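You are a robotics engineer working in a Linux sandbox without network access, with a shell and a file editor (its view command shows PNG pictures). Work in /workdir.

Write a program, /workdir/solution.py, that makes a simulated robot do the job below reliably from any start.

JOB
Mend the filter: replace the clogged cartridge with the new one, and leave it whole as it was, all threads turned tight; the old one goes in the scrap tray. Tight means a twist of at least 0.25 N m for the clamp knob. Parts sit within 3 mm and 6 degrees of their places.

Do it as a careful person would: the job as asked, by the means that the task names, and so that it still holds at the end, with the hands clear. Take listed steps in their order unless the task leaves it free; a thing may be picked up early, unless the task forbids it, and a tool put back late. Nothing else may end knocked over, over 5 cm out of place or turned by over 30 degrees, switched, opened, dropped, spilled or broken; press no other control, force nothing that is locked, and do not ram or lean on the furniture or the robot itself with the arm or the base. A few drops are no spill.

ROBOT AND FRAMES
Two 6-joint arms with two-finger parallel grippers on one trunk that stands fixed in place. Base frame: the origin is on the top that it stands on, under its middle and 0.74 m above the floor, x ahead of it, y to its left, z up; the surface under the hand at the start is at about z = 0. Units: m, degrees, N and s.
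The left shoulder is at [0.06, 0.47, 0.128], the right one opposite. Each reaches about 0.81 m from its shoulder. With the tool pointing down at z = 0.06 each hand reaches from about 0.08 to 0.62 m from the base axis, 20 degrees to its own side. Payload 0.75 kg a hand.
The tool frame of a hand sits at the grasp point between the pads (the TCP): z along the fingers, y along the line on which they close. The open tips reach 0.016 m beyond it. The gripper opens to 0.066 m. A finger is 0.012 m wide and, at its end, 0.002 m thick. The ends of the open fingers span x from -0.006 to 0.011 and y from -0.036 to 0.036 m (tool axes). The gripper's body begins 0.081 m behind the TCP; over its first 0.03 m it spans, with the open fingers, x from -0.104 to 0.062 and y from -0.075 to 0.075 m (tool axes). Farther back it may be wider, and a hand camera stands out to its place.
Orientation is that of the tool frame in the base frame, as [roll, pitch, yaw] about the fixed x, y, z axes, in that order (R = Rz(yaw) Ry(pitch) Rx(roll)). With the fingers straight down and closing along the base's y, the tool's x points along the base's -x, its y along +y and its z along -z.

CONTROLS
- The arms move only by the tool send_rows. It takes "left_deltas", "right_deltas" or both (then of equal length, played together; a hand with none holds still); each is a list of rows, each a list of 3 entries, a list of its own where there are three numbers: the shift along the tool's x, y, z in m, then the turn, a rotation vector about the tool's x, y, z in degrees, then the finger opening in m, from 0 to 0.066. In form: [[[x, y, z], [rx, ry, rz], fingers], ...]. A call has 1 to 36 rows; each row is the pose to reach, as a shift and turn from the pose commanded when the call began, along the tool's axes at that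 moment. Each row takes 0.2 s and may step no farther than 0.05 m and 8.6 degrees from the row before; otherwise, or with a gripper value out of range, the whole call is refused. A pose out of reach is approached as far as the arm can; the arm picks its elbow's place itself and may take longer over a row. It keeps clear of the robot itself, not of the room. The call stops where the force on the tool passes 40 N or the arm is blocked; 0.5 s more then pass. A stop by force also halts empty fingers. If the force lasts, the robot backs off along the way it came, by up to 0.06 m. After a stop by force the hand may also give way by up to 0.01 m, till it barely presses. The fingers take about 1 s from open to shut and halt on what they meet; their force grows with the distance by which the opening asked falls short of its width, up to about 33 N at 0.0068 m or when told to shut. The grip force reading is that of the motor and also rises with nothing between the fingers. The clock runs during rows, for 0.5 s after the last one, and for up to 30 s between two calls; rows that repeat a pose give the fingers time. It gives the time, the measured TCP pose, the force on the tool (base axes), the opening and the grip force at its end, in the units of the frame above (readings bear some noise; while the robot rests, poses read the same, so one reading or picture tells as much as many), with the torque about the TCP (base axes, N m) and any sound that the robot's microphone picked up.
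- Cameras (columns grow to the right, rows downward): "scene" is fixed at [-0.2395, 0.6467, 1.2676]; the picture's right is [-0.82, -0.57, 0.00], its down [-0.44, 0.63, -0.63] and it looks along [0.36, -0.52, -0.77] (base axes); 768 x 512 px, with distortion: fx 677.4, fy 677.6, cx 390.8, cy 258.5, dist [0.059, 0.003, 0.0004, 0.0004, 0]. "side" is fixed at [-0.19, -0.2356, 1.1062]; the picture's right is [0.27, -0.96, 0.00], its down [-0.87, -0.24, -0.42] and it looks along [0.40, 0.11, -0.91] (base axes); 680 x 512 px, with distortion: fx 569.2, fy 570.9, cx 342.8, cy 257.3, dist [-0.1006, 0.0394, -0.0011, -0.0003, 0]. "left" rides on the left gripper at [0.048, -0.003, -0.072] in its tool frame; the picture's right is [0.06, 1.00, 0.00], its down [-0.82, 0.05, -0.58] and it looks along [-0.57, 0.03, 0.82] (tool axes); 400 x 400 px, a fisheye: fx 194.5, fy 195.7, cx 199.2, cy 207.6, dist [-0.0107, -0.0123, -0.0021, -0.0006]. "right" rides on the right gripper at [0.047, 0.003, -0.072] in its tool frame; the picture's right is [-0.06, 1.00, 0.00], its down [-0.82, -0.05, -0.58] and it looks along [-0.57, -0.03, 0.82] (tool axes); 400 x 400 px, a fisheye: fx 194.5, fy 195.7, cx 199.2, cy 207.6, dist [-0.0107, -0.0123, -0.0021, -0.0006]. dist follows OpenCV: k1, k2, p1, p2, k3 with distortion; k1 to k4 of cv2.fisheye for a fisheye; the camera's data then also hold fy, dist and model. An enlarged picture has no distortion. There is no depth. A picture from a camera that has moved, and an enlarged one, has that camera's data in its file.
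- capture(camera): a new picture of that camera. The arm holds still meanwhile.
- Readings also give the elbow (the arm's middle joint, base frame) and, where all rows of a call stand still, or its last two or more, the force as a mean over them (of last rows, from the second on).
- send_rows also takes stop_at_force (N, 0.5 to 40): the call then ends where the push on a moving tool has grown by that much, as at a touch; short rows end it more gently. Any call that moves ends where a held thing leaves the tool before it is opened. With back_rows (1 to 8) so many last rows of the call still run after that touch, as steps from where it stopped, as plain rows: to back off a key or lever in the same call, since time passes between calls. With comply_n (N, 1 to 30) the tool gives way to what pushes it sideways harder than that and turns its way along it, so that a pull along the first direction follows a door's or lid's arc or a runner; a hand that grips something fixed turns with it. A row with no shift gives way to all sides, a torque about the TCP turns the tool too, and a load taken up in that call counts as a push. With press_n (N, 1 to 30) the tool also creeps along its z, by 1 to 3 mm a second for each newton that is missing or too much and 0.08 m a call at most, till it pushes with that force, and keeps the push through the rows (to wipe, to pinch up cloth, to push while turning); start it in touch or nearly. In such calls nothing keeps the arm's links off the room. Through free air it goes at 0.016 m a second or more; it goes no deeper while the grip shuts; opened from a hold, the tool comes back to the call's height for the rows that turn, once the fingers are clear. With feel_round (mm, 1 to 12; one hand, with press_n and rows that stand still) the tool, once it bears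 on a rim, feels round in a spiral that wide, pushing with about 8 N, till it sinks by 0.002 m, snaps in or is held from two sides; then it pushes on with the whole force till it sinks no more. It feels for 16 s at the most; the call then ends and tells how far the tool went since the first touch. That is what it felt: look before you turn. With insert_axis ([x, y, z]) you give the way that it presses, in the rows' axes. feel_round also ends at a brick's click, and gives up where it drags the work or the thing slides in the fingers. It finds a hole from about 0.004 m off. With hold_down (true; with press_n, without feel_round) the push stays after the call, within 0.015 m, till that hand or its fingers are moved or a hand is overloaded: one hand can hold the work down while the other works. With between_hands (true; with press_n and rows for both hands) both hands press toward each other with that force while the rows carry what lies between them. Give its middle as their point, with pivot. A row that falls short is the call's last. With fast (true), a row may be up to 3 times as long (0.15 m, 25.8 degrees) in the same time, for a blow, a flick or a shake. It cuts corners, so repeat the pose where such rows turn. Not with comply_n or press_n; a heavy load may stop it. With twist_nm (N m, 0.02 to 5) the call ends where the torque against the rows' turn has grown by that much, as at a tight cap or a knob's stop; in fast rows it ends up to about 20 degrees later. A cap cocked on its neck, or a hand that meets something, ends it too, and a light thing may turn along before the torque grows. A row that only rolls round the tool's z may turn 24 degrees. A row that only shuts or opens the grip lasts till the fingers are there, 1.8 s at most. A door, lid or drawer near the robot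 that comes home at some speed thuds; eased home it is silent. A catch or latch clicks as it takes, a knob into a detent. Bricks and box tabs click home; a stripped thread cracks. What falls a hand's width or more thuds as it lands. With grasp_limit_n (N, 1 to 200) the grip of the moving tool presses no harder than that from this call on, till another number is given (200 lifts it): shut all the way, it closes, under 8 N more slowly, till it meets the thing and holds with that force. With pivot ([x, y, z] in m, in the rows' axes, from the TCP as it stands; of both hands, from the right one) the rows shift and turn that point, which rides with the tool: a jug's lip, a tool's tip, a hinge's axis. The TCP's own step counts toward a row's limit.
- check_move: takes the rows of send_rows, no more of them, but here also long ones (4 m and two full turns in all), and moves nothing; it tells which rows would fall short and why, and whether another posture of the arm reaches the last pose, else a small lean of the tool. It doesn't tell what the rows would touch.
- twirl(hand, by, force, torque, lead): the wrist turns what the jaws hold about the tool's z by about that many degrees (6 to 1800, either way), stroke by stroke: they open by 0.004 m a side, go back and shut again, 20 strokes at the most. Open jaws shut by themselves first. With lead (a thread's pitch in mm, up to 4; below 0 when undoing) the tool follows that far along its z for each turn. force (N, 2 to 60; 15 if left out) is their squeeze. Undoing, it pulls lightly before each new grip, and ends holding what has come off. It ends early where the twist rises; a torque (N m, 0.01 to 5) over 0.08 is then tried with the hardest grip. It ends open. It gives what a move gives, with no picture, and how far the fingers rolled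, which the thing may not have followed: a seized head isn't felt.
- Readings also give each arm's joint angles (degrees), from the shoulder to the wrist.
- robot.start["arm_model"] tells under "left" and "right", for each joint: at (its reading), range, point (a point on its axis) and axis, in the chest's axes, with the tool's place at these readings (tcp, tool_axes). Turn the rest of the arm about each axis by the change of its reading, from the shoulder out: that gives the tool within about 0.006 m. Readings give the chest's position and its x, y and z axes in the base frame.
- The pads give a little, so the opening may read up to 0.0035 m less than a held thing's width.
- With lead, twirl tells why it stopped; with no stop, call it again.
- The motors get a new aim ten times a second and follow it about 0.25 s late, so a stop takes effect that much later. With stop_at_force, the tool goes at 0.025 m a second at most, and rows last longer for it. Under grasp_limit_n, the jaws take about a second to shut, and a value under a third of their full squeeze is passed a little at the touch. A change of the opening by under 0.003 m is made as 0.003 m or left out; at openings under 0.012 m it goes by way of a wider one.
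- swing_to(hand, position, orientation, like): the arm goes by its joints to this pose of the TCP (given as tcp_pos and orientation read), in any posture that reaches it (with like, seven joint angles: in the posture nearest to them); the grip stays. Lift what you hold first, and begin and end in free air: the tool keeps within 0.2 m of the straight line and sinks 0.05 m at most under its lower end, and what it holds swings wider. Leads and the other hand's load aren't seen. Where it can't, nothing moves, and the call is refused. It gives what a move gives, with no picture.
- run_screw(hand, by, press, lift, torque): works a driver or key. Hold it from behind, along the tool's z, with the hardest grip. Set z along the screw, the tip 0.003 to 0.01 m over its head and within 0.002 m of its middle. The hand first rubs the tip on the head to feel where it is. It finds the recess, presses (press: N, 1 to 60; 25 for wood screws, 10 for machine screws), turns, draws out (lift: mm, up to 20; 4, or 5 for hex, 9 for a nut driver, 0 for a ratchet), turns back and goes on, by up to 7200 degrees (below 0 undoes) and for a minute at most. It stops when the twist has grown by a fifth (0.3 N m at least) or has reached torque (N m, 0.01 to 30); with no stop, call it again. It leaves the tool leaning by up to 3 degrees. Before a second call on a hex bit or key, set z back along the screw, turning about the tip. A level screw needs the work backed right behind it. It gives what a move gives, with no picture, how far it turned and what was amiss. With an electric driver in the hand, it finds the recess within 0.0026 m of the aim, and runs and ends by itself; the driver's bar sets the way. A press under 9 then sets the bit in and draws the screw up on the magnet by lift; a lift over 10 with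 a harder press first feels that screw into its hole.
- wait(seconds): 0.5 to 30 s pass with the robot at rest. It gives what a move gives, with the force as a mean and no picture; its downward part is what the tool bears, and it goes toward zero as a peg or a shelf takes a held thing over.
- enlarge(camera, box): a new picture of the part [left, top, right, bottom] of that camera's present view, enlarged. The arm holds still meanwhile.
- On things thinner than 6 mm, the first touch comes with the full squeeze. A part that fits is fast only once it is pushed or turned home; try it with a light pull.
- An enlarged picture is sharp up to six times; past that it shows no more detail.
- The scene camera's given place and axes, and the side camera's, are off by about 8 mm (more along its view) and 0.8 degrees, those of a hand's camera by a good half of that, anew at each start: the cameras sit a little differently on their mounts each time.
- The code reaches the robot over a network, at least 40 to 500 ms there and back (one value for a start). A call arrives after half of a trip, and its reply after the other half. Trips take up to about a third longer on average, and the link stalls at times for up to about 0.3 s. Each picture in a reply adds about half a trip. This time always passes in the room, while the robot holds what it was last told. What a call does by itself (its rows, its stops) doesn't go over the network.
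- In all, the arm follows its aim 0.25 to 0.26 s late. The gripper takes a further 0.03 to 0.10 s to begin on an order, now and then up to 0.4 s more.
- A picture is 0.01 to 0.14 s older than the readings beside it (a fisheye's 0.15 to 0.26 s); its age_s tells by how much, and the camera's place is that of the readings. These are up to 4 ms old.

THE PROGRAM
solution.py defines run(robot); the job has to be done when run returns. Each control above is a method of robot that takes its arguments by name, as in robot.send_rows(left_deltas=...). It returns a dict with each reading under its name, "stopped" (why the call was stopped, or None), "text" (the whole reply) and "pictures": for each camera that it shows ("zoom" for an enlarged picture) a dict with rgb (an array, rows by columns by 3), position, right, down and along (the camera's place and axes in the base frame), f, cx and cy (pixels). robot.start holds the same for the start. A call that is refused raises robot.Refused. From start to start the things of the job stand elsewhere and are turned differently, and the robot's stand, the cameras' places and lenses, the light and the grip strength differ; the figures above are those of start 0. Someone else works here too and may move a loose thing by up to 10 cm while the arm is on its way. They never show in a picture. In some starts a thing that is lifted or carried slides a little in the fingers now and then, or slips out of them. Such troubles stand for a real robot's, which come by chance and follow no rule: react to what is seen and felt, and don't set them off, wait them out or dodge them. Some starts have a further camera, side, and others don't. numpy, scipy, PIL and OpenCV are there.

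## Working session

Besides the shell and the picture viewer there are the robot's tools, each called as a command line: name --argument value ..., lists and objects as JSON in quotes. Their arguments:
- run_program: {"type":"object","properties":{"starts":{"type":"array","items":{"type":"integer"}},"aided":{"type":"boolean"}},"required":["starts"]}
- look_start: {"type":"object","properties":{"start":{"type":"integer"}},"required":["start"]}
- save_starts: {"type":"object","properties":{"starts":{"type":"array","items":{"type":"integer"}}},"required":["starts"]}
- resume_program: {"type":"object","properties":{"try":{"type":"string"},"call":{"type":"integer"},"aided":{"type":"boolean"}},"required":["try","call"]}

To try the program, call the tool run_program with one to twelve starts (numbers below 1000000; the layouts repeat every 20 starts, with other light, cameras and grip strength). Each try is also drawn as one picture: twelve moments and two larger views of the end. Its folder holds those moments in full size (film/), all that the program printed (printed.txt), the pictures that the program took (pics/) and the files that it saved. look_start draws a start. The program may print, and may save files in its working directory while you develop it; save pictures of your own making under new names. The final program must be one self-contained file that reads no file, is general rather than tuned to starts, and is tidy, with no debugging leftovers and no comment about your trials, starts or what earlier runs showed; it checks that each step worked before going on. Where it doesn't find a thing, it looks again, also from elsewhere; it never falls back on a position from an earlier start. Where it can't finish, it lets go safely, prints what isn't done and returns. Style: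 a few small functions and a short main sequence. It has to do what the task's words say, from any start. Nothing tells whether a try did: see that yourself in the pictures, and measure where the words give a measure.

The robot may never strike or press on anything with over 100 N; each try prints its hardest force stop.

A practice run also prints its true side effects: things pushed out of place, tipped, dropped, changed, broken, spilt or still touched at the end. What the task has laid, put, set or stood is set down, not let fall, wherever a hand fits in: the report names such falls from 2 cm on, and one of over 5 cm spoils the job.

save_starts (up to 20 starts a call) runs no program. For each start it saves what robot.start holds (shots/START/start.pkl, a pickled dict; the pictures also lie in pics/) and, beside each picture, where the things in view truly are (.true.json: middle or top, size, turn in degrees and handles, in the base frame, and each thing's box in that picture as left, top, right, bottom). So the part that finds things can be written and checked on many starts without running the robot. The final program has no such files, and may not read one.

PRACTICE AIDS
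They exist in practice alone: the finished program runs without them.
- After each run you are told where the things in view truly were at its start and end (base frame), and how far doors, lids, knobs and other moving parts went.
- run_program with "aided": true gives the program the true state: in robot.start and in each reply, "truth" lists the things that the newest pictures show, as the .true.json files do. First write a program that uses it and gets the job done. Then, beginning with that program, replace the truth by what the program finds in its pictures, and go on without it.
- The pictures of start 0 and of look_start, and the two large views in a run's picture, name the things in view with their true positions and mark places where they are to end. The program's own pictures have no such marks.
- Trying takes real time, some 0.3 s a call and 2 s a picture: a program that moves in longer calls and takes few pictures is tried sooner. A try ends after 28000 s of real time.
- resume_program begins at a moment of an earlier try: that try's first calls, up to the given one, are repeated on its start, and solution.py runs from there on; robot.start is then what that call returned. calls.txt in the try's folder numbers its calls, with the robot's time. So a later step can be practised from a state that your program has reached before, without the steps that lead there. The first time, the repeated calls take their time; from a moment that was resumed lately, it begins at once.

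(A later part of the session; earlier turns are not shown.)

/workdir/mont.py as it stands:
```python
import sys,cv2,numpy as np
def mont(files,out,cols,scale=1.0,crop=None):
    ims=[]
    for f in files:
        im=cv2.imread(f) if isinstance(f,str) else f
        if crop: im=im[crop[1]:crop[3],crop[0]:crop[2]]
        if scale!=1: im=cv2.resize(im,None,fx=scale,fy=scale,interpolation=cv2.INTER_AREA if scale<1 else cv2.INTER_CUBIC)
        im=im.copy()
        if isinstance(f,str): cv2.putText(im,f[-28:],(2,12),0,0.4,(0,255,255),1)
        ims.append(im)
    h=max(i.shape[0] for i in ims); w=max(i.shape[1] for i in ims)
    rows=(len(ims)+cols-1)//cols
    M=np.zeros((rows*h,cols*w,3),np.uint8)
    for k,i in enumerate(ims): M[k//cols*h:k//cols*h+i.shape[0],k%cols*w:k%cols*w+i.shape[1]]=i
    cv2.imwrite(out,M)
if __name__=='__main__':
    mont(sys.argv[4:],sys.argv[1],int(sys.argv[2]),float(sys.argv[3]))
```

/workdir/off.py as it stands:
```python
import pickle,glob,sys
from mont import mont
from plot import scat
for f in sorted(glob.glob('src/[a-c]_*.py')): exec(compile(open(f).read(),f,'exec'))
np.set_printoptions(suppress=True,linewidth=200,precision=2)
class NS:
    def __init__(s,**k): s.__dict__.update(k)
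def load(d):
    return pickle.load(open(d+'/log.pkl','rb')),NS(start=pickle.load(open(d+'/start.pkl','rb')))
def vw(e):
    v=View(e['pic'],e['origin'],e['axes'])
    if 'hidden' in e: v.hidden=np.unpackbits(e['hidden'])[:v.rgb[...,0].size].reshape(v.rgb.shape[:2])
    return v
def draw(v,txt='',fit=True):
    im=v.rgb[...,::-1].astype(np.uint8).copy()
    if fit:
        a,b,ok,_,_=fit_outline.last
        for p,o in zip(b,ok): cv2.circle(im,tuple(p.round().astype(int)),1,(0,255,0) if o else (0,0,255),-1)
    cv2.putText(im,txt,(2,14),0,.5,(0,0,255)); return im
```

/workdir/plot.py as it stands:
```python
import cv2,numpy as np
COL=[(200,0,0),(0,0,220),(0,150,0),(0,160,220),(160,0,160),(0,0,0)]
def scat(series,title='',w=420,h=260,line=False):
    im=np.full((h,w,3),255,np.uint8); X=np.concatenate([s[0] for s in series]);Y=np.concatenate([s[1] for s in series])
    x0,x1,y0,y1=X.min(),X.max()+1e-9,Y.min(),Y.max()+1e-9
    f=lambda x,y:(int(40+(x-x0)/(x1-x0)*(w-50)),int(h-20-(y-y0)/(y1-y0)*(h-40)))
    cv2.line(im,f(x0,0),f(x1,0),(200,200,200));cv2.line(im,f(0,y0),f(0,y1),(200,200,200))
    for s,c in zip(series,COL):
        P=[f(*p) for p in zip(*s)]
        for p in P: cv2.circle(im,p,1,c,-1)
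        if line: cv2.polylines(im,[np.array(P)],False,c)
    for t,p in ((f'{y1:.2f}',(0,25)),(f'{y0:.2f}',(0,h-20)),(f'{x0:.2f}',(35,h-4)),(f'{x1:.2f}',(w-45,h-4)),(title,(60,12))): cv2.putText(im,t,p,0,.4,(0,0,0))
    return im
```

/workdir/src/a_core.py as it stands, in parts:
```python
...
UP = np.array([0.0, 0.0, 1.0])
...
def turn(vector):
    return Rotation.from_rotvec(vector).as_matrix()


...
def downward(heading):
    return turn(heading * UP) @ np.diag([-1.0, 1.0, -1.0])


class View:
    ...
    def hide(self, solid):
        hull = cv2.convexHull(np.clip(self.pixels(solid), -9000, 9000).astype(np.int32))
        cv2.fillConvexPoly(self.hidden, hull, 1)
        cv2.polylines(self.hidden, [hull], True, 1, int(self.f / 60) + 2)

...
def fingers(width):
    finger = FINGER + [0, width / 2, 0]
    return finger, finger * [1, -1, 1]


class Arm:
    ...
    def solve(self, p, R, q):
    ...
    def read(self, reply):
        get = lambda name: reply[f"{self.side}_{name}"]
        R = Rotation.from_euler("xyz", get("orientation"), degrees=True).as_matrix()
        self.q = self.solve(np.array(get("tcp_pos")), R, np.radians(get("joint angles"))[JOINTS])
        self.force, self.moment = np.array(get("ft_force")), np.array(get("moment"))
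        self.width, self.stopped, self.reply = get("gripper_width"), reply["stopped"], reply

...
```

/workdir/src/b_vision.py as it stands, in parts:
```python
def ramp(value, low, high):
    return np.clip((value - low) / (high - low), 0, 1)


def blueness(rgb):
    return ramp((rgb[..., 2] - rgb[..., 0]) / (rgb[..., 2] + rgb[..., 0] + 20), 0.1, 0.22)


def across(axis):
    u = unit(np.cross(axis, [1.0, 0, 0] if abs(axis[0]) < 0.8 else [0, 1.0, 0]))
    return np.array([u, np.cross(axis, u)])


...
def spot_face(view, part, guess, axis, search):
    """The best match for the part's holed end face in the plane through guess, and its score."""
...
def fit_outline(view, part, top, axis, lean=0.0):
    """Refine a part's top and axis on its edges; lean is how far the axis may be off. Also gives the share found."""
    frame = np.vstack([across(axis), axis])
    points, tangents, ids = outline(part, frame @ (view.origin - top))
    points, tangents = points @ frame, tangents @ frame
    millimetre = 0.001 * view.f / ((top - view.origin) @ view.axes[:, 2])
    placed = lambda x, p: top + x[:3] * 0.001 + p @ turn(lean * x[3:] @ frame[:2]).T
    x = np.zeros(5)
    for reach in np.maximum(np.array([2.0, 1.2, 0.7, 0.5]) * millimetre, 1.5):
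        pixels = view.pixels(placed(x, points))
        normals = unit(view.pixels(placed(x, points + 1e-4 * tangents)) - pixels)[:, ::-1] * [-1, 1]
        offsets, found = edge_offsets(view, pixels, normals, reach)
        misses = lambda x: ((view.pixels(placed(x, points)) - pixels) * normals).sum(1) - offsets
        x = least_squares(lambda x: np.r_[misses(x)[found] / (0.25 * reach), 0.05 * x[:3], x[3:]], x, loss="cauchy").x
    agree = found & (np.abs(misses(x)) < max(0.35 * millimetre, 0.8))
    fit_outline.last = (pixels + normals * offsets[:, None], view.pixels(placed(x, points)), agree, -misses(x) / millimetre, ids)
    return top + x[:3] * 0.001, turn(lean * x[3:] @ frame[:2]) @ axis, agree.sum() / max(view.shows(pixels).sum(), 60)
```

View /workdir/v/a.png

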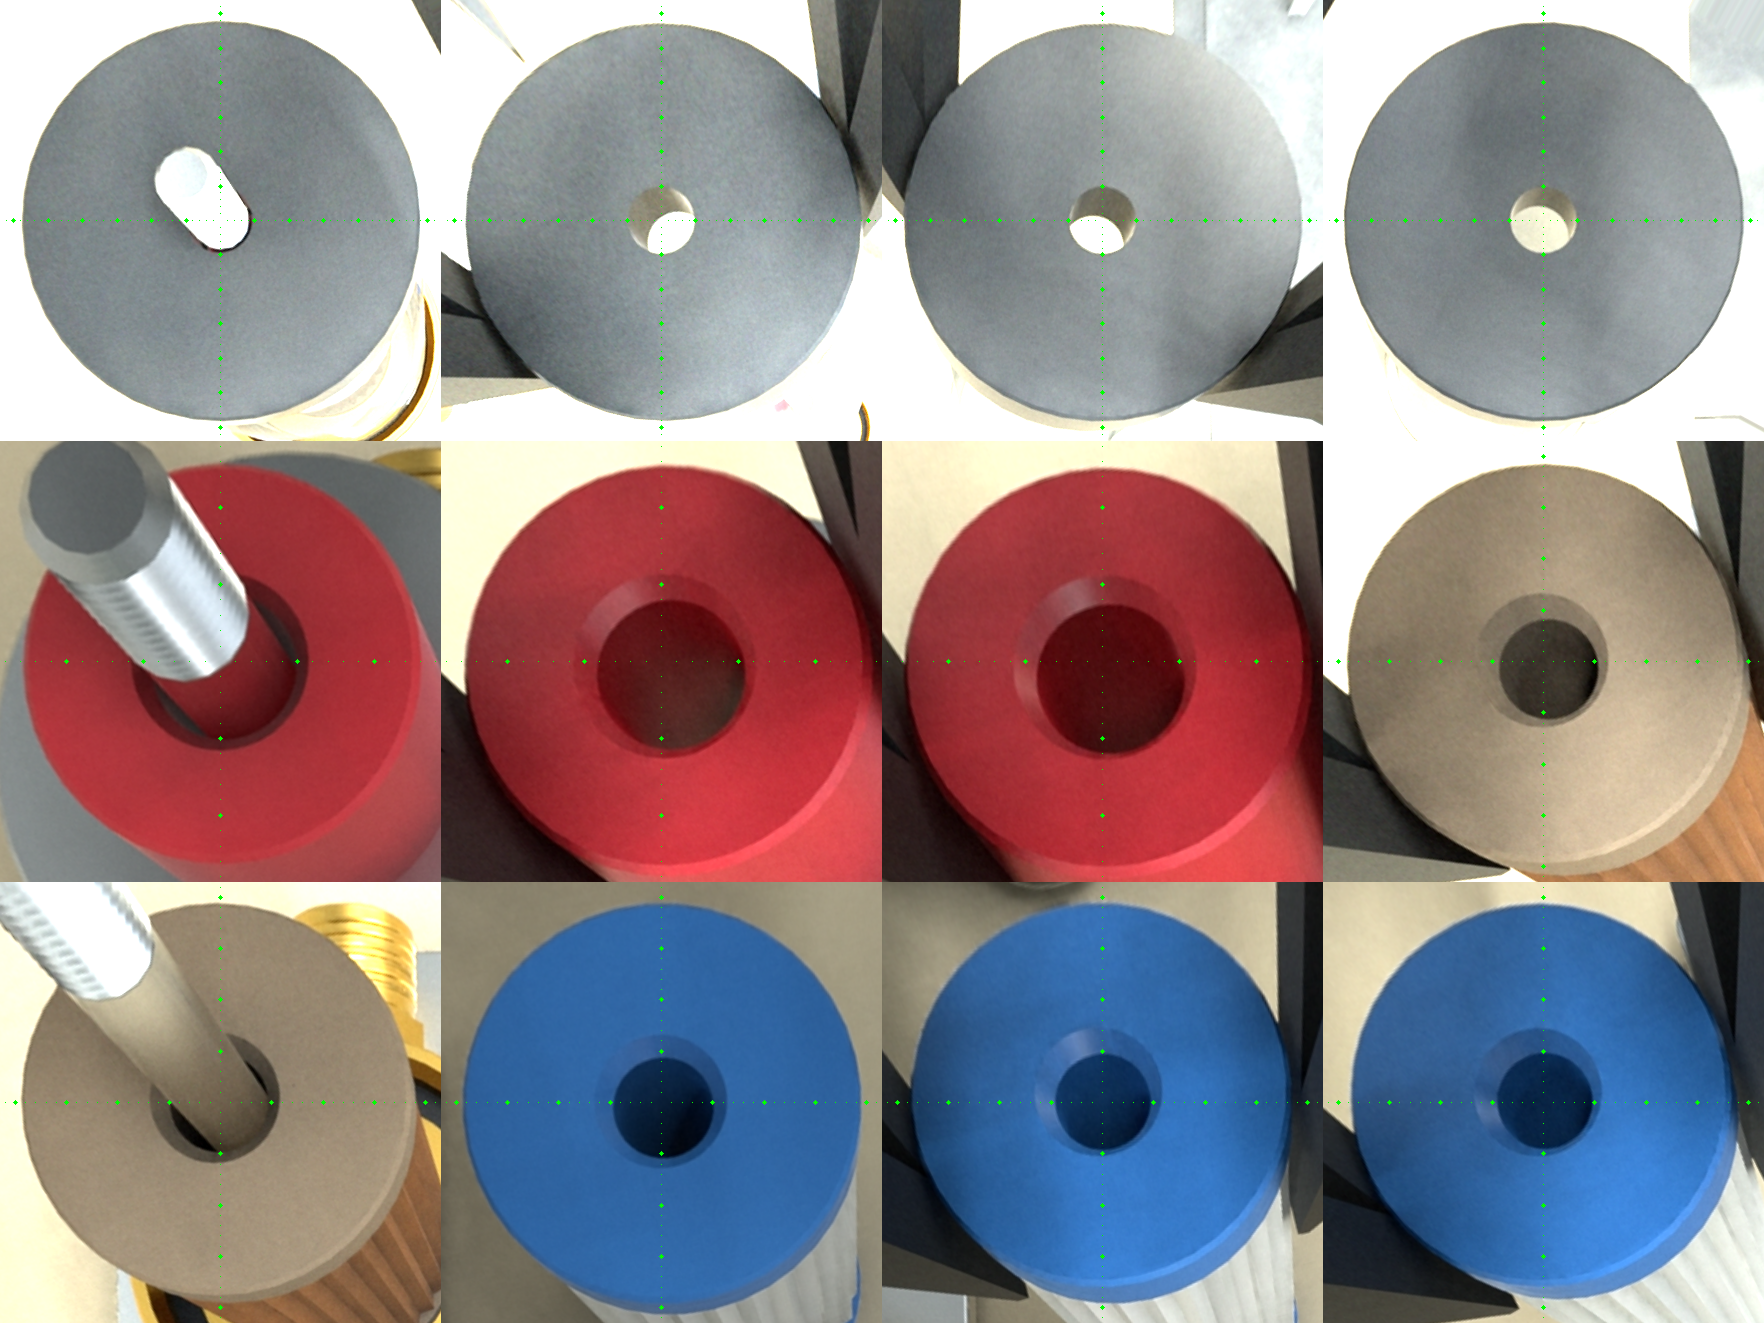

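```bash
cd /workdir
ls shots/0 shots/0/pics; cat > lay.py <<'E'
import json,glob,numpy as np,cv2
from mont import mont
def truth(s):
    T={}
    for f in glob.glob(f'shots/{s}/pics/*.true.json'):
        j=json.load(open(f)); j=j if isinstance(j,list) else j.get('things',j)
        for t in j:
            if 'centre' in t: T[t['name']]=t
    return T
if __name__=='__main__':
  ims=[]
  for s in range(20):
    T=truth(s); im=np.full((360,440,3),255,np.uint8); P=lambda p:(int(220-p[1]*380),int(270-p[0]*380))
    if s==0: print(T.keys())
    for n,t in T.items():
        c=np.array(t['centre'][:2]); a=np.radians(t['yaw']); R=np.array([[np.cos(a),-np.sin(a)],[np.sin(a),np.cos(a)]])
        if n in('leaflet','scrap tray'): cv2.polylines(im,[np.array([P(c+R@(np.array(k)*t['size'][:2]/2)) for k in((1,1),(1,-1),(-1,-1),(-1,1))])],True,(0,0,0),1)
        elif n=='filter bowl': cv2.circle(im,P(c),11,(0,150,200),-1); cv2.rectangle(im,P(c+[.047,.062]),P(c-[.047,.062]),(0,150,200))
        elif n=='new cartridge': cv2.circle(im,P(c),7,(255,0,0),-1)
        elif n not in('clamp knob','spacer ring','strainer hood','clogged cartridge'): print(s,t)
    cv2.circle(im,P((0,0)),17,(90,90,90),-1)
    for y in(.47,-.47): cv2.circle(im,P((.06,y)),15,(90,90,90),-1); cv2.circle(im,P((.06,y)),int(.56*380),(200,200,200),1)
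    cv2.putText(im,str(s),(2,20),0,.7,(0,0,255)); cv2.rectangle(im,(0,0),(439,359),(0,0,0)); ims.append(im)
  mont(ims,'v/a.png',4)
E
python lay.py; python -c "
from mont import mont
mont([f'shots/{s}/pics/000_scene.png' for s in (1,4,5,7,11,13,16,18,19)],'v/b.png',3,.85)"
```

```text
shots/0:
pics
start.pkl

shots/0/pics:
000_left.json
000_left.png
000_left.true.json
000_right.json
000_right.png
000_right.true.json
000_scene.json
000_scene.png
000_scene.true.json
000_side.json
000_side.png
000_side.true.json
dict_keys(['new cartridge', 'strainer hood', 'spacer ring', 'filter bowl', 'clamp knob', 'clogged cartridge', 'leaflet'])
```

View /workdir/v/a.png

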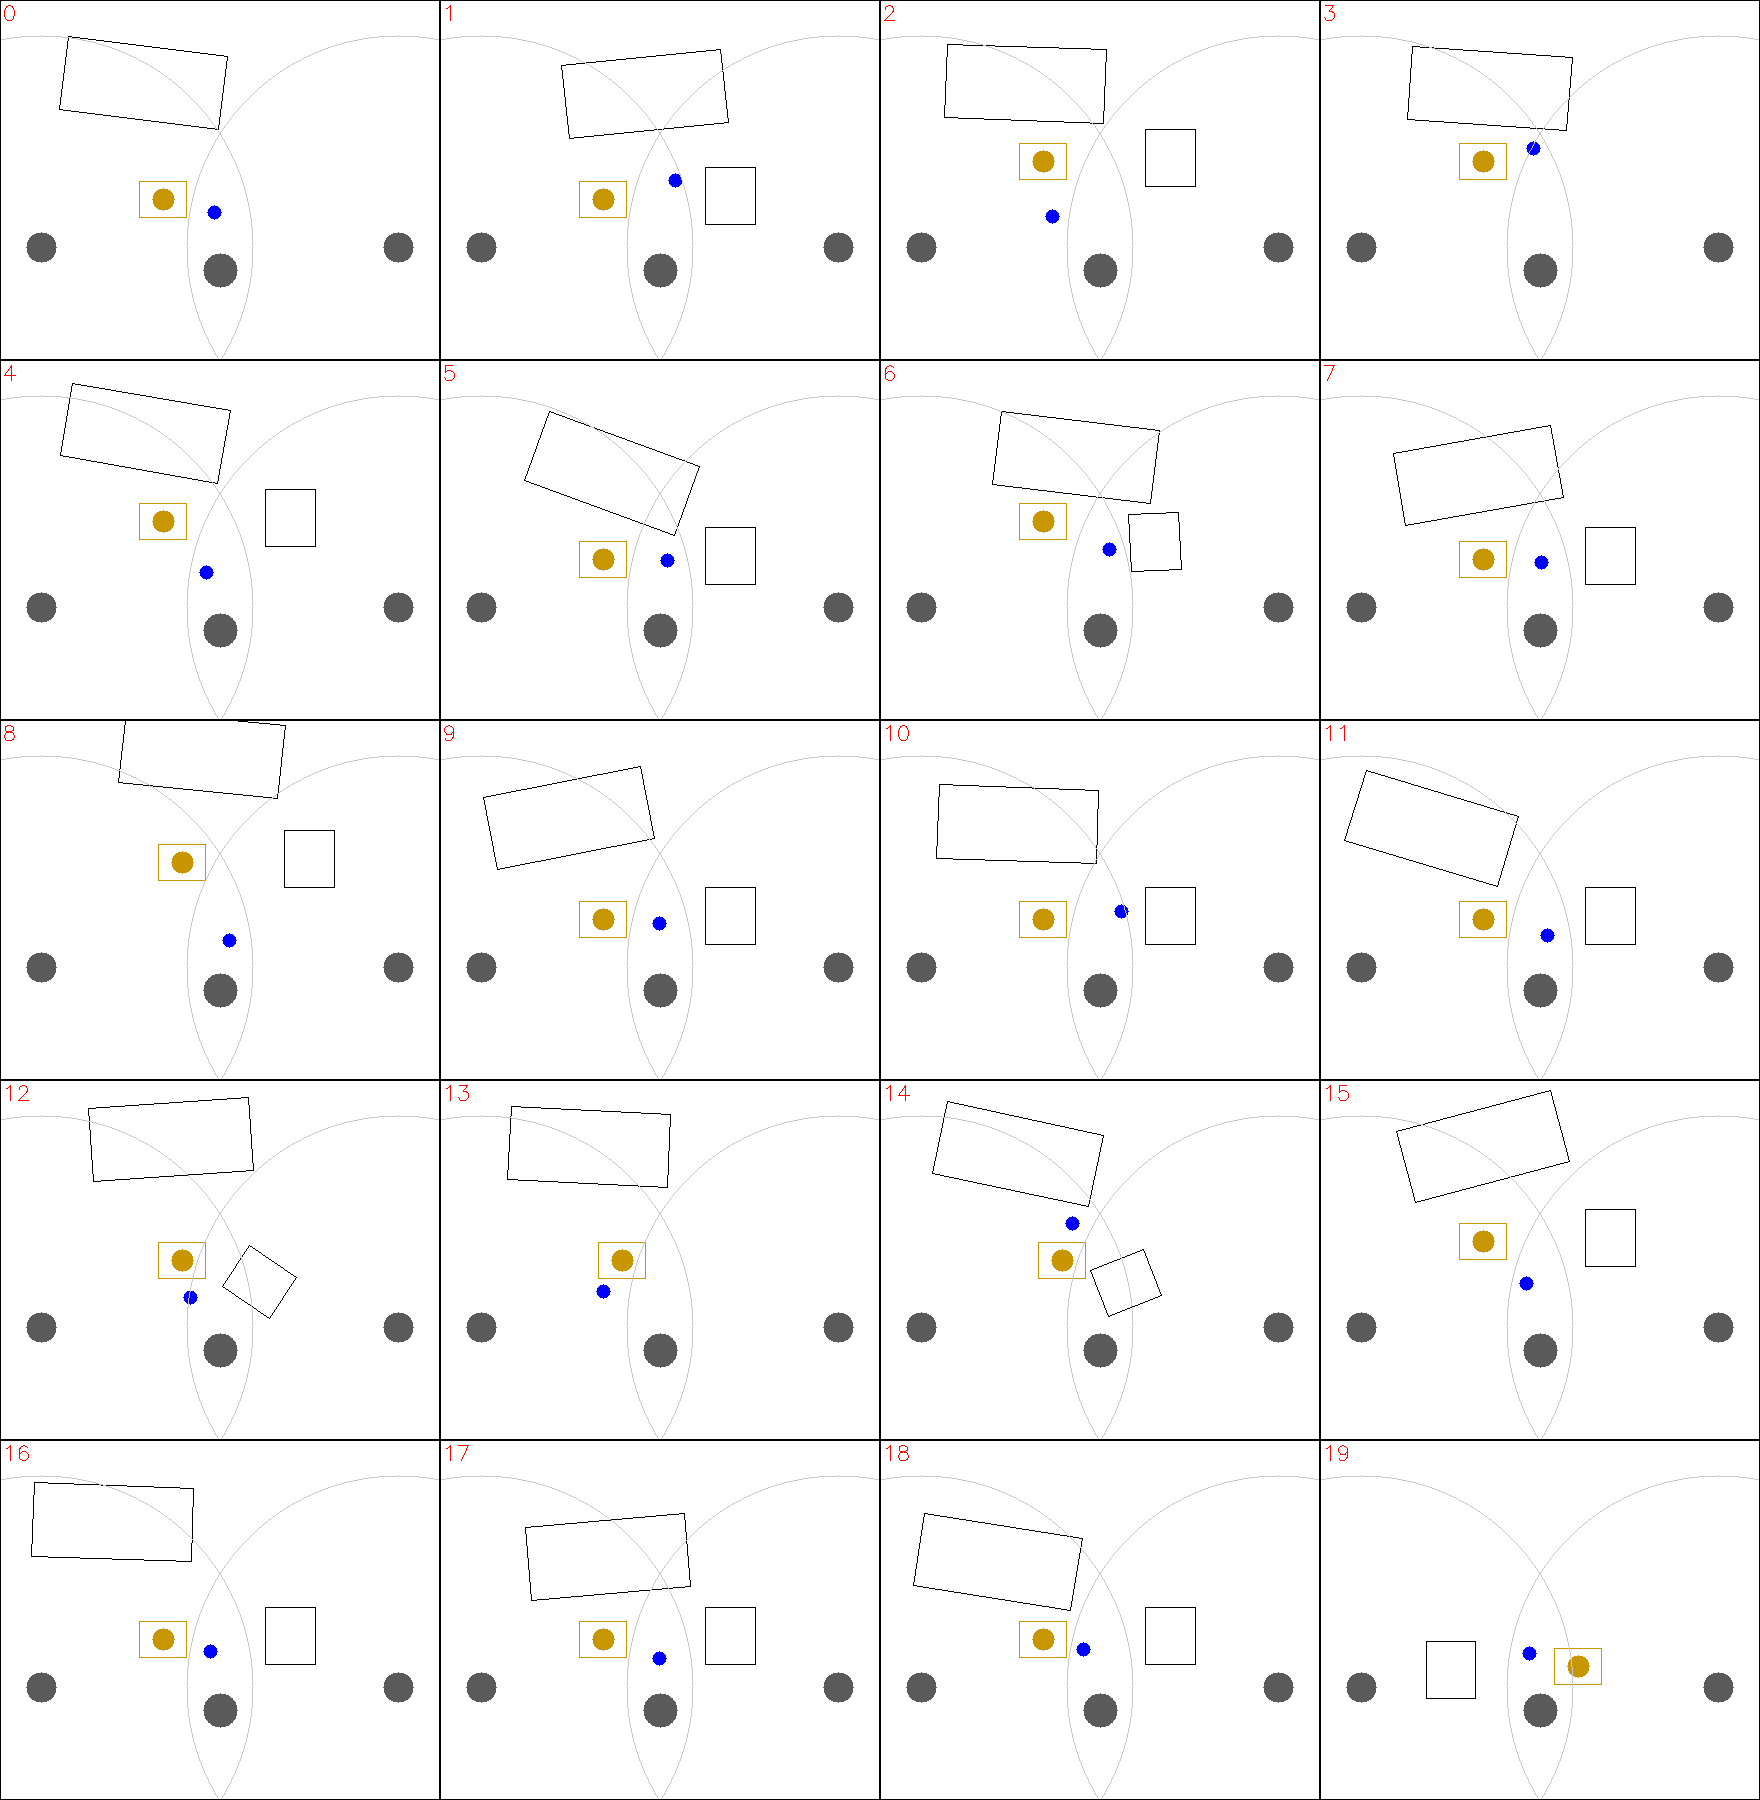

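View /workdir/v/b.png

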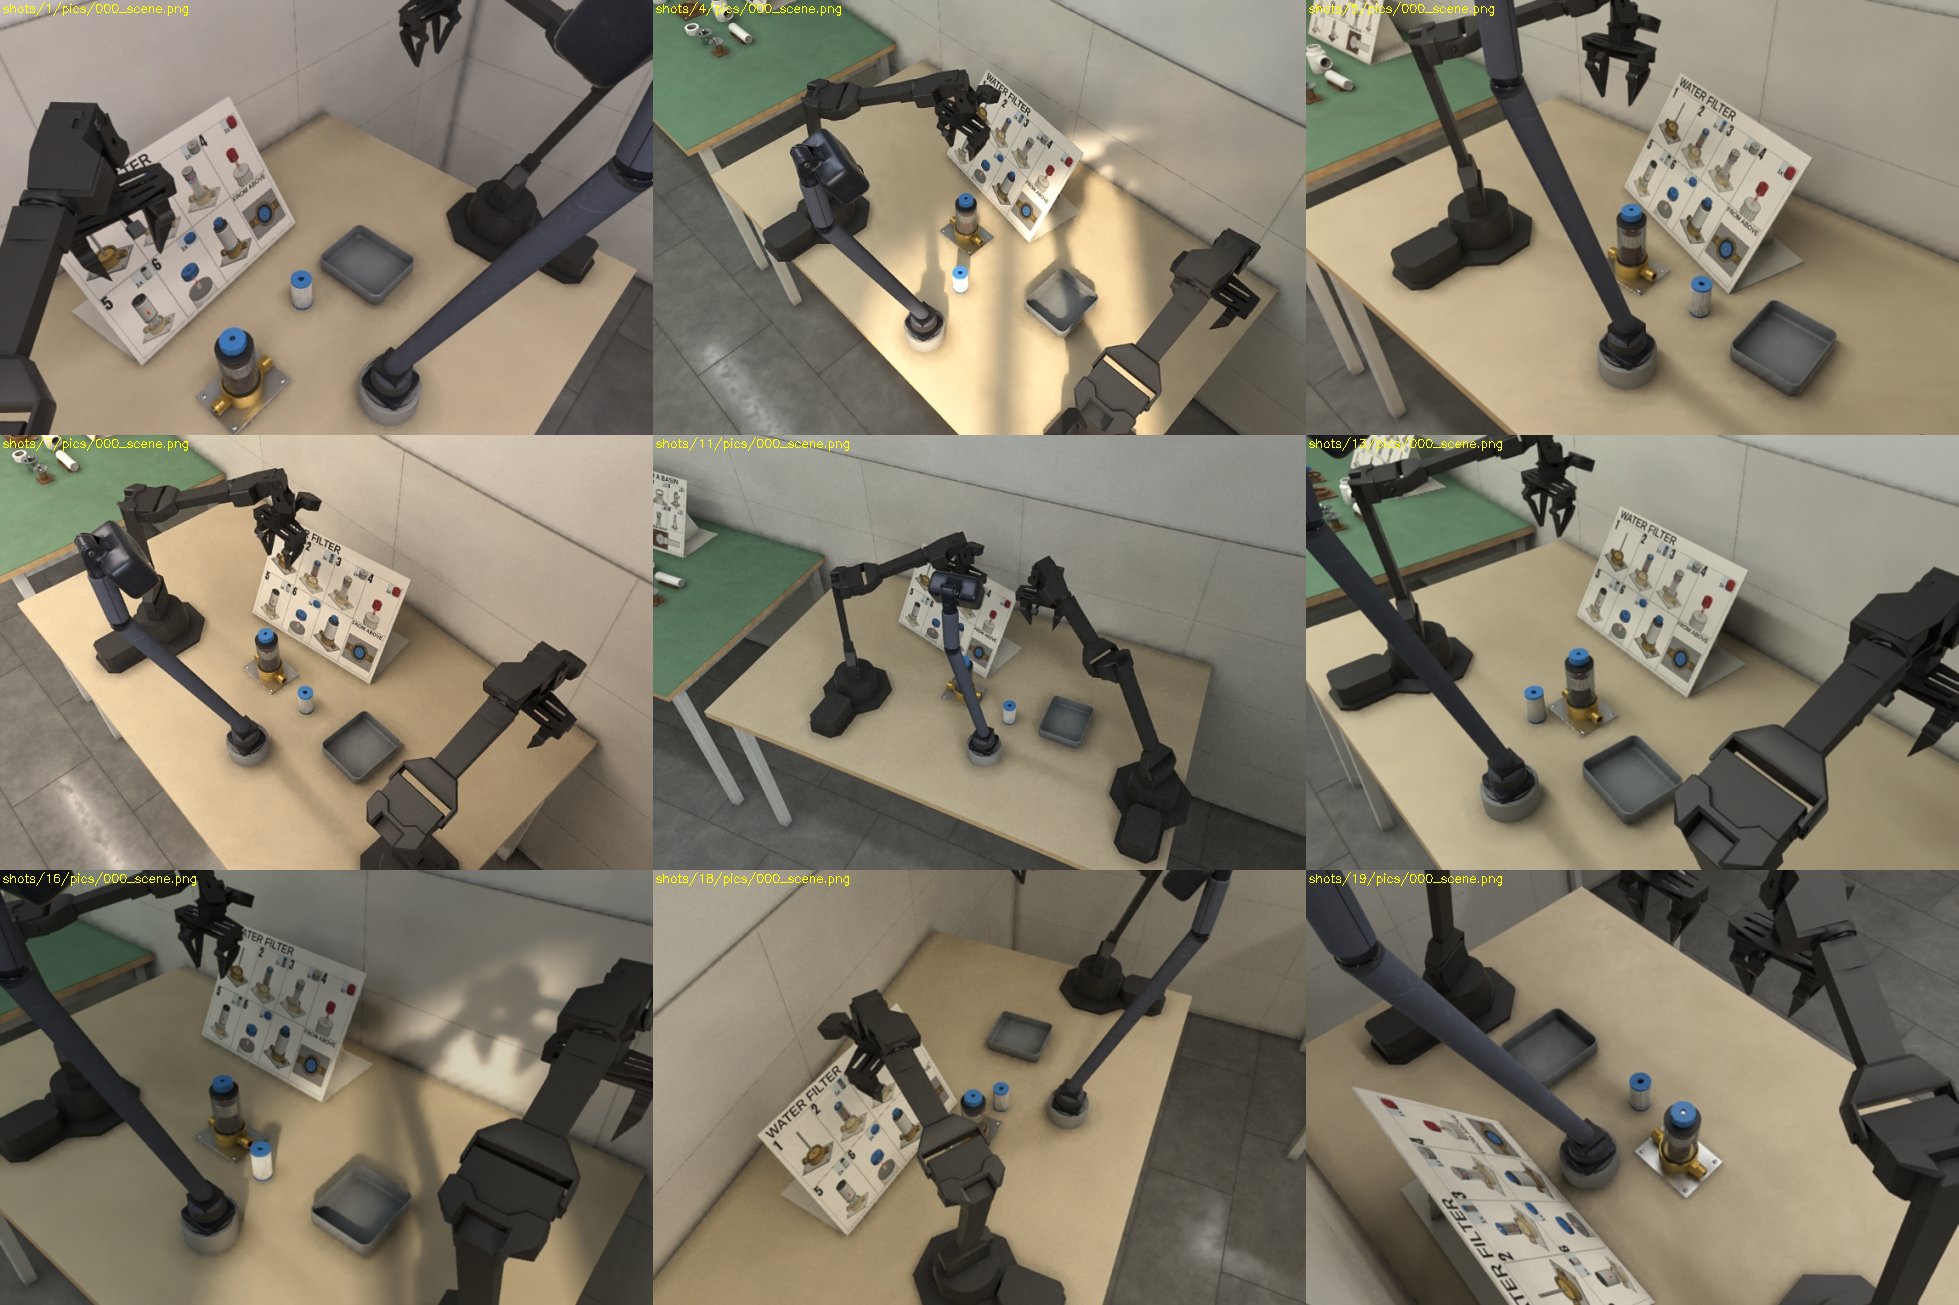

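```bash
cd /workdir && cat > reach.py <<'E'
from off import *
L,rb=load('runs/011_start12')
A=Arm(rb,'left')
print(np.degrees(A.limits).round(), A.pivots, A.hinges, np.degrees(A.home))
for tilt in (-45,-30,0,15,30,45,55,65):
  for z in (.02,.06,.12,.27):
    ok=[]
    for r in np.arange(.1,.85,.01):
        R=turn(np.radians([0,-tilt,0]))@downward(0); p=np.array([A.pivots[0][0]+r,.47,z])
        try: q=A.solve(p,R,np.radians([0,20,80,0,80,0]))
        except Failed: continue
        if np.all(q>A.limits[:,0]+.1) and np.all(q<A.limits[:,1]-.1): ok.append((r,q))
    if ok: print(tilt,z,round(ok[0][0],2),round(ok[-1][0],2),np.degrees(ok[0][1]).round(),np.degrees(ok[-1][1]).round())
E
python reach.py; python - <<'E'
import json,glob,numpy as np
for s in range(20):
    for t in (lambda j:j if isinstance(j,list) else j['things'])(json.load(open(f'/workdir/shots/{s}/pics/000_scene.true.json'))):
        if t['name']=='scrap tray' and 'top' in t: print(s,t['top'],t['yaw'],round(np.hypot(t['top'][0]-.06,t['top'][1]-(.47 if s<19 else -.47)),3),end=' | ')
E
```

```text
[[-175.  175.]
 [-104.   70.]
 [   2.  178.]
 [-175.  175.]
 [-105.  126.]
 [-175.  175.]] [[0.06 0.47 0.08]
 [0.06 0.47 0.13]
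 [0.09 0.43 0.43]
 [0.22 0.29 0.48]
 [0.28 0.21 0.5 ]
 [0.28 0.21 0.4 ]] [[ 0.    0.   -1.  ]
 [ 0.75  0.66  0.  ]
 [ 0.75  0.66  0.  ]
 [-0.64  0.73 -0.24]
 [ 0.75  0.66 -0.  ]
 [ 0.01 -0.01  1.  ]] [ 48.95  -1.91  77.76   0.07 105.35  48.75]
-45 0.02 0.1 0.43 [ -0.   6. 144.  -0.  75.  -0.] [ -0.  56.  50.  -0. 119.  -0.]
-45 0.06 0.1 0.41 [ -0.  -2. 142.  -0.  85.  -0.] [ -0.  48.  58.  -0. 119.  -0.]
-45 0.12 0.1 0.37 [ -0. -12. 137.  -0. 100.  -0.] [ -0.  35.  70.  -0. 120.  -0.]
-30 0.02 0.1 0.49 [ -0.  -7. 151.  -0.  67.  -0.] [ -0.  61.  34.  -0. 115.  -0.]
-30 0.06 0.1 0.48 [ -0. -16. 147.  -0.  78.  -0.] [ -0.  55.  38.  -0. 117.  -0.]
-30 0.12 0.1 0.45 [ -0. -24. 141.  -0.  94.  -0.] [ -0.  44.  49.  -0. 118.  -0.]
0 0.02 0.1 0.59 [  0. -38. 165.  -0.  53.  -0.] [-0. 60. 31. -0. 89. -0.]
0 0.06 0.1 0.59 [  0. -46. 160.  -0.  67.  -0.] [-0. 62. 19. -0. 99. -0.]
0 0.12 0.1 0.57 [  0. -51. 149.  -0.  82.  -0.] [ -0.  53.  25.  -0. 102.  -0.]
0 0.27 0.1 0.49 [  0. -48. 119.  -0. 109.  -0.] [ -0.  34.  30.  -0. 115.  -0.]
15 0.02 0.11 0.64 [  0. -54. 172.  -0.  47.  -0.] [-0. 60. 34. -0. 72. -0.]
15 0.06 0.1 0.64 [  0. -65. 166.  -0.  64.  -0.] [-0. 60. 25. -0. 80. -0.]
15 0.12 0.1 0.62 [  0. -66. 154.  -0.  77.  -0.] [-0. 51. 30. -0. 84. -0.]
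15 0.27 0.1 0.55 [  0. -58. 123.  -0. 100.  -0.] [ -0.  37.  27.  -0. 101.  -0.]
30 0.02 0.18 0.69 [  0. -37. 172.  -0.  16.  -0.] [-0. 61. 34. -0. 55. -0.]
30 0.06 0.11 0.69 [  0. -82. 171.  -0.  61.   0.] [-0. 60. 28. -0. 62. -0.]
30 0.12 0.11 0.68 [  0. -80. 160.  -0.  70.   0.] [-0. 58. 22. -0. 70. -0.]
30 0.27 0.11 0.61 [  0. -67. 129.  -0.  89.  -0.] [-0. 39. 28. -0. 83. -0.]
45 0.02 0.24 0.73 [  0. -17. 171.   0. -20.  -0.] [-0. 62. 38. -0. 35. -0.]
45 0.06 0.21 0.73 [  0. -45. 172.  -0.   8.  -0.] [-0. 60. 35. -0. 40. -0.]
45 0.12 0.12 0.73 [ -0. -95. 166.   0.  64.  -0.] [-0. 61. 21. -0. 53. -0.]
45 0.27 0.1 0.67 [ -0. -80. 135.   0.  80.  -0.] [-0. 43. 27. -0. 65. -0.]
55 0.02 0.27 0.75 [  0.  -1. 171.   0. -44.  -0.] [-0. 64. 40. -0. 21. -0.]
55 0.06 0.26 0.75 [  0. -24. 171.   0. -22.  -0.] [-0. 61. 39. -0. 26. -0.]
55 0.12 0.15 0.75 [ -0. -95. 171.   0.  49.  -0.] [-0. 58. 32. -0. 35. -0.]
55 0.27 0.1 0.71 [ -0. -88. 140.   0.  74.  -0.] [-0. 49. 21. -0. 55. -0.]
65 0.02 0.28 0.75 [  0.  15. 172.   0. -72.  -0.] [-0. 61. 51. -0.  2. -0.]
65 0.06 0.28 0.77 [  0.  -8. 172.   0. -49.  -0.] [-0. 64. 38. -0. 13. -0.]
65 0.12 0.25 0.77 [  0. -46. 172.   0. -11.  -0.] [-0. 60. 34. -0. 21. -0.]
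65 0.27 0.1 0.74 [ -0. -96. 144.   0.  67.  -0.] [-0. 51. 22. -0. 42. -0.]
0 [0.131, -0.143, 0.004] -175.0 0.617 | 1 [0.195, -0.185, 0.004] -90.0 0.669 | 2 [0.295, -0.185, 0.004] -90.0 0.696 | 3 [0.218, -0.12, 0.004] 159.0 0.611 | 4 [0.295, -0.185, 0.004] -90.0 0.696 | 5 [0.195, -0.185, 0.004] -90.0 0.669 | 6 [0.232, -0.145, 0.004] -87.0 0.639 | 7 [0.195, -0.185, 0.004] -90.0 0.669 | 8 [0.345, -0.235, 0.004] -90.0 0.76 | 9 [0.195, -0.185, 0.004] -90.0 0.669 | 10 [0.195, -0.185, 0.004] -90.0 0.669 | 11 [0.195, -0.185, 0.004] -90.0 0.669 | 12 [0.178, -0.104, 0.004] -34.0 0.586 | 13 [0.182, -0.116, 0.004] -5.0 0.599 | 14 [0.176, -0.069, 0.004] 21.0 0.551 | 15 [0.295, -0.185, 0.004] -90.0 0.696 | 16 [0.195, -0.185, 0.004] -90.0 0.669 | 17 [0.195, -0.185, 0.004] -90.0 0.669 | 18 [0.195, -0.185, 0.004] -90.0 0.669 | 19 [0.105, 0.235, 0.004] 90.0 0.706 | 
```

```bash
cd /workdir
python - <<'E'
import re
s=open('src/b_vision.py').read()
s=s.replace('''def across(axis):''','''def redness(rgb):
    return ramp((rgb[..., 0] - rgb[..., 1]) / (rgb[..., 0] + rgb[..., 1] + 20), 0.17, 0.3)


def plainness(rgb):
    return 1 - np.maximum(blueness(rgb), redness(rgb))


class Part:
    """A round part with a bore. Sizes come in mm; circles are its edges as (depth, radius, half the arc in view)."""

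    def __init__(self, name, radius, height, seat, grip, tint, circles):
        self.name, self.tint = name, tint
        self.radius, self.height, self.seat, self.grip = 0.001 * np.array([radius, height, seat, grip])
        self.circles = np.array(circles) * [0.001, 0.001, 1]
        self.bore = self.circles[0, 1]
        self.top, self.axis, self.rider = None, UP, None


def filter_parts():
    cartridge = [(1.5, 4.8, 180), (0, 6.3, 180), (0.5, 19.5, 180), (0, 19, 70), (71.5, 19.5, 55)]
    return (Part("clamp knob", 19, 20, 154, -1, blueness, [(0, 4.35, 180), (0.5, 19, 180)]),
            Part("bowl", 29, 104, 134, 8, plainness, [(0, 4.8, 180), (0.5, 29, 180), (0, 28.5, 70), (103.5, 29, 60)]),
            Part("spacer ring", 13, 20, 125, -1, redness, [(1.2, 4.8, 180), (0, 6, 180), (0.5, 13, 180), (0, 12.5, 70), (19.5, 13, 60)]),
            Part("strainer hood", 23, 27, 105, 4, plainness, [(0, 4.8, 180), (0.5, 23, 180), (0, 22.5, 180), (26.5, 23, 55)]),
            Part("clogged cartridge", 19.5, 72, 102, 10, plainness, cartridge),
            Part("new cartridge", 19.5, 72, 102, 10, blueness, cartridge))


def across(axis):''',1)
s=s.replace("[2.0, 1.2, 0.7, 0.5]","[2.0, 2.0, 1.2, 0.7, 0.5]")
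open('src/b_vision.py','w').write(s)
E
cat > rect.py <<'E'
from off import *
L,rb=load('runs/011_start12')
M={p.name:p for p in filter_parts()}; M['filter bowl']=M['bowl']
ims=[]
for i in (12,14,15,16,18,61,64,20,22,24,56,26,34,32,40,41,42,43,45,70):
    e=L[i]; v=vw(e); p=M[e['name'] if i!=26 else 'clogged cartridge']
    for f in fingers(e['width']): v.hide(e['pose'][0]+f@e['pose'][1].T)
    top,sc=spot_face(v,p,e['top'],UP,.015); top,ax,sh=fit_outline(v,p,top,UP,.1)
    P,R=e['pose']; _,_,ok,res,ids=fit_outline.last
    print(i,e['tag'],(top-P)@R*1e3,np.degrees(ax@R)[:2],np.degrees(ax[:2]),round(sc,2),round(sh,2),[(round(ok[ids==k].mean(),1),round(np.median(res[ids==k]),2)) for k in range(ids.max()+1)])
    ims.append(draw(v,str(i)))
mont(ims,'v/a.png',5)
E
python rect.py | sed 's/np.float64//g; s/[()]//g'
```

```text
12 clamp kno low [-0.52 -0.17 -2.02] [ 0.85 -0.33] [-0.8   0.55] 0.66 1.0 [1.0, -0.01, 0.7, 0.01]
14 filter bo above [ 1.33  0.02 38.12] [0.85 0.71] [0.52 0.61] 0.71 0.91 [0.8, 0.03, 1.0, 0.01, 0.8, -0.03, 1.0, -0.02]
15 filter bo grip [ 2.    0.13 -3.63] [0.81 0.01] [0.03 0.66] 0.51 0.82 [0.8, -0.02, 0.7, -0.02, 0.3, 0.57, 0.8, -0.03]
16 filter bo up [ 2.18  0.01 -4.03] [0.08 0.33] [0.17 0.3 ] 0.59 0.93 [1.0, 0.0, 0.7, -0.03, 0.4, 0.25, 1.0, 0.02]
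18 filter bo low [ 2.09  0.04 -3.85] [0.52 0.4 ] [0.74 0.48] 0.61 0.94 [1.0, -0.02, 0.7, -0.0, 0.6, -0.0, 1.0, -0.01]
61 filter bo above [ 3.18  0.44 36.56] [0.39 0.42] [0.56 0.42] 0.72 0.99 [1.0, -0.02, 1.0, 0.02, 1.0, -0.03, 1.0, -0.01]
64 filter bo over [-1.09  0.26 -4.91] [0.77 0.68] [0.34 1.08] 0.62 0.94 [1.0, -0.01, 0.7, -0.0, 0.4, 0.08, 1.0, -0.01]
20 spacer ri above [ 1.5  -0.32 40.46] [0.26 0.59] [0.63 0.16] 0.47 0.91 [0.9, -0.05, 0.9, -0.22, 0.9, 0.01, 1.0, 0.03, 1.0, -0.0]
22 spacer ri up [1.96 0.09 0.53] [-0.27  0.73] [0.83 0.19] 0.55 0.99 [1.0, -0.06, 1.0, -0.19, 0.7, 0.02, 0.7, 0.05, 1.0, 0.01]
24 spacer ri low [ 0.3   0.07 -2.66] [-2.78  0.35] [0.34 0.21] 0.55 0.98 [1.0, -0.03, 0.9, -0.2, 0.6, 0.03, 0.7, 0.04, 0.9, 0.03]
56 spacer ri up [-15.41   0.49   2.32] [-5.02  0.05] [ 1.4  -4.87] 0.18 0.7 [0.7, -0.06, 0.6, -0.09, 0.4, -0.03, 0.9, 0.05, 0.8, -0.04]
26 strainer  above [ 0.82 -0.28 37.86] [0.96 0.37] [0.28 0.5 ] 0.58 0.8 [0.8, 0.03, 0.9, 0.03, 0.8, -0.06, 0.2, 0.39, 1.0, -0.0]
34 clogged c up [ 1.3   0.11 -4.6 ] [0.07 0.48] [0.24 0.54] 0.61 0.99 [1.0, 0.11, 1.0, 0.12, 0.7, -0.04, 0.6, -0.08, 1.0, -0.0]
32 clogged c above [ 1.54  0.84 34.9 ] [1.   0.52] [0.26 0.66] 0.57 0.82 [0.8, -0.0, 0.9, -0.0, 0.7, -0.04, 0.6, 0.34, 1.0, 0.0]
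40 new cartr above [ 1.08 -1.46 33.76] [1.21 0.82] [0.51 1.1 ] 0.9 0.74 [1.0, 0.01, 1.0, -0.01, 0.1, -0.5, 1.0, 0.08, 0.8, -0.06]
41 new cartr grip [-0.3   0.26 -5.37] [0.43 0.6 ] [0.54 0.35] 0.62 0.99 [1.0, 0.12, 1.0, 0.14, 0.7, -0.07, 0.6, -0.04, 0.9, -0.01]
42 new cartr up [-0.27  0.25 -5.42] [0.47 0.6 ] [0.53 0.74] 0.61 1.0 [1.0, 0.11, 1.0, 0.13, 0.7, -0.06, 0.6, -0.04, 1.0, 0.0]
43 new cartr over [-0.3   0.21 -5.35] [0.37 0.59] [0.25 0.34] 0.63 1.0 [1.0, 0.1, 1.0, 0.13, 0.6, -0.06, 0.6, -0.04, 1.0, -0.01]
45 new cartr in [-0.31  0.23 -5.39] [0.3  0.62] [-0.28  1.34] 0.63 1.0 [1.0, 0.1, 1.0, 0.14, 0.6, -0.06, 0.6, -0.03, 1.0, -0.01]
70 clamp kno up [-1.56  0.05  0.8 ] [0.05 0.21] [0.25 0.06] 0.66 1.0 [1.0, -0.02, 0.7, 0.02]
```

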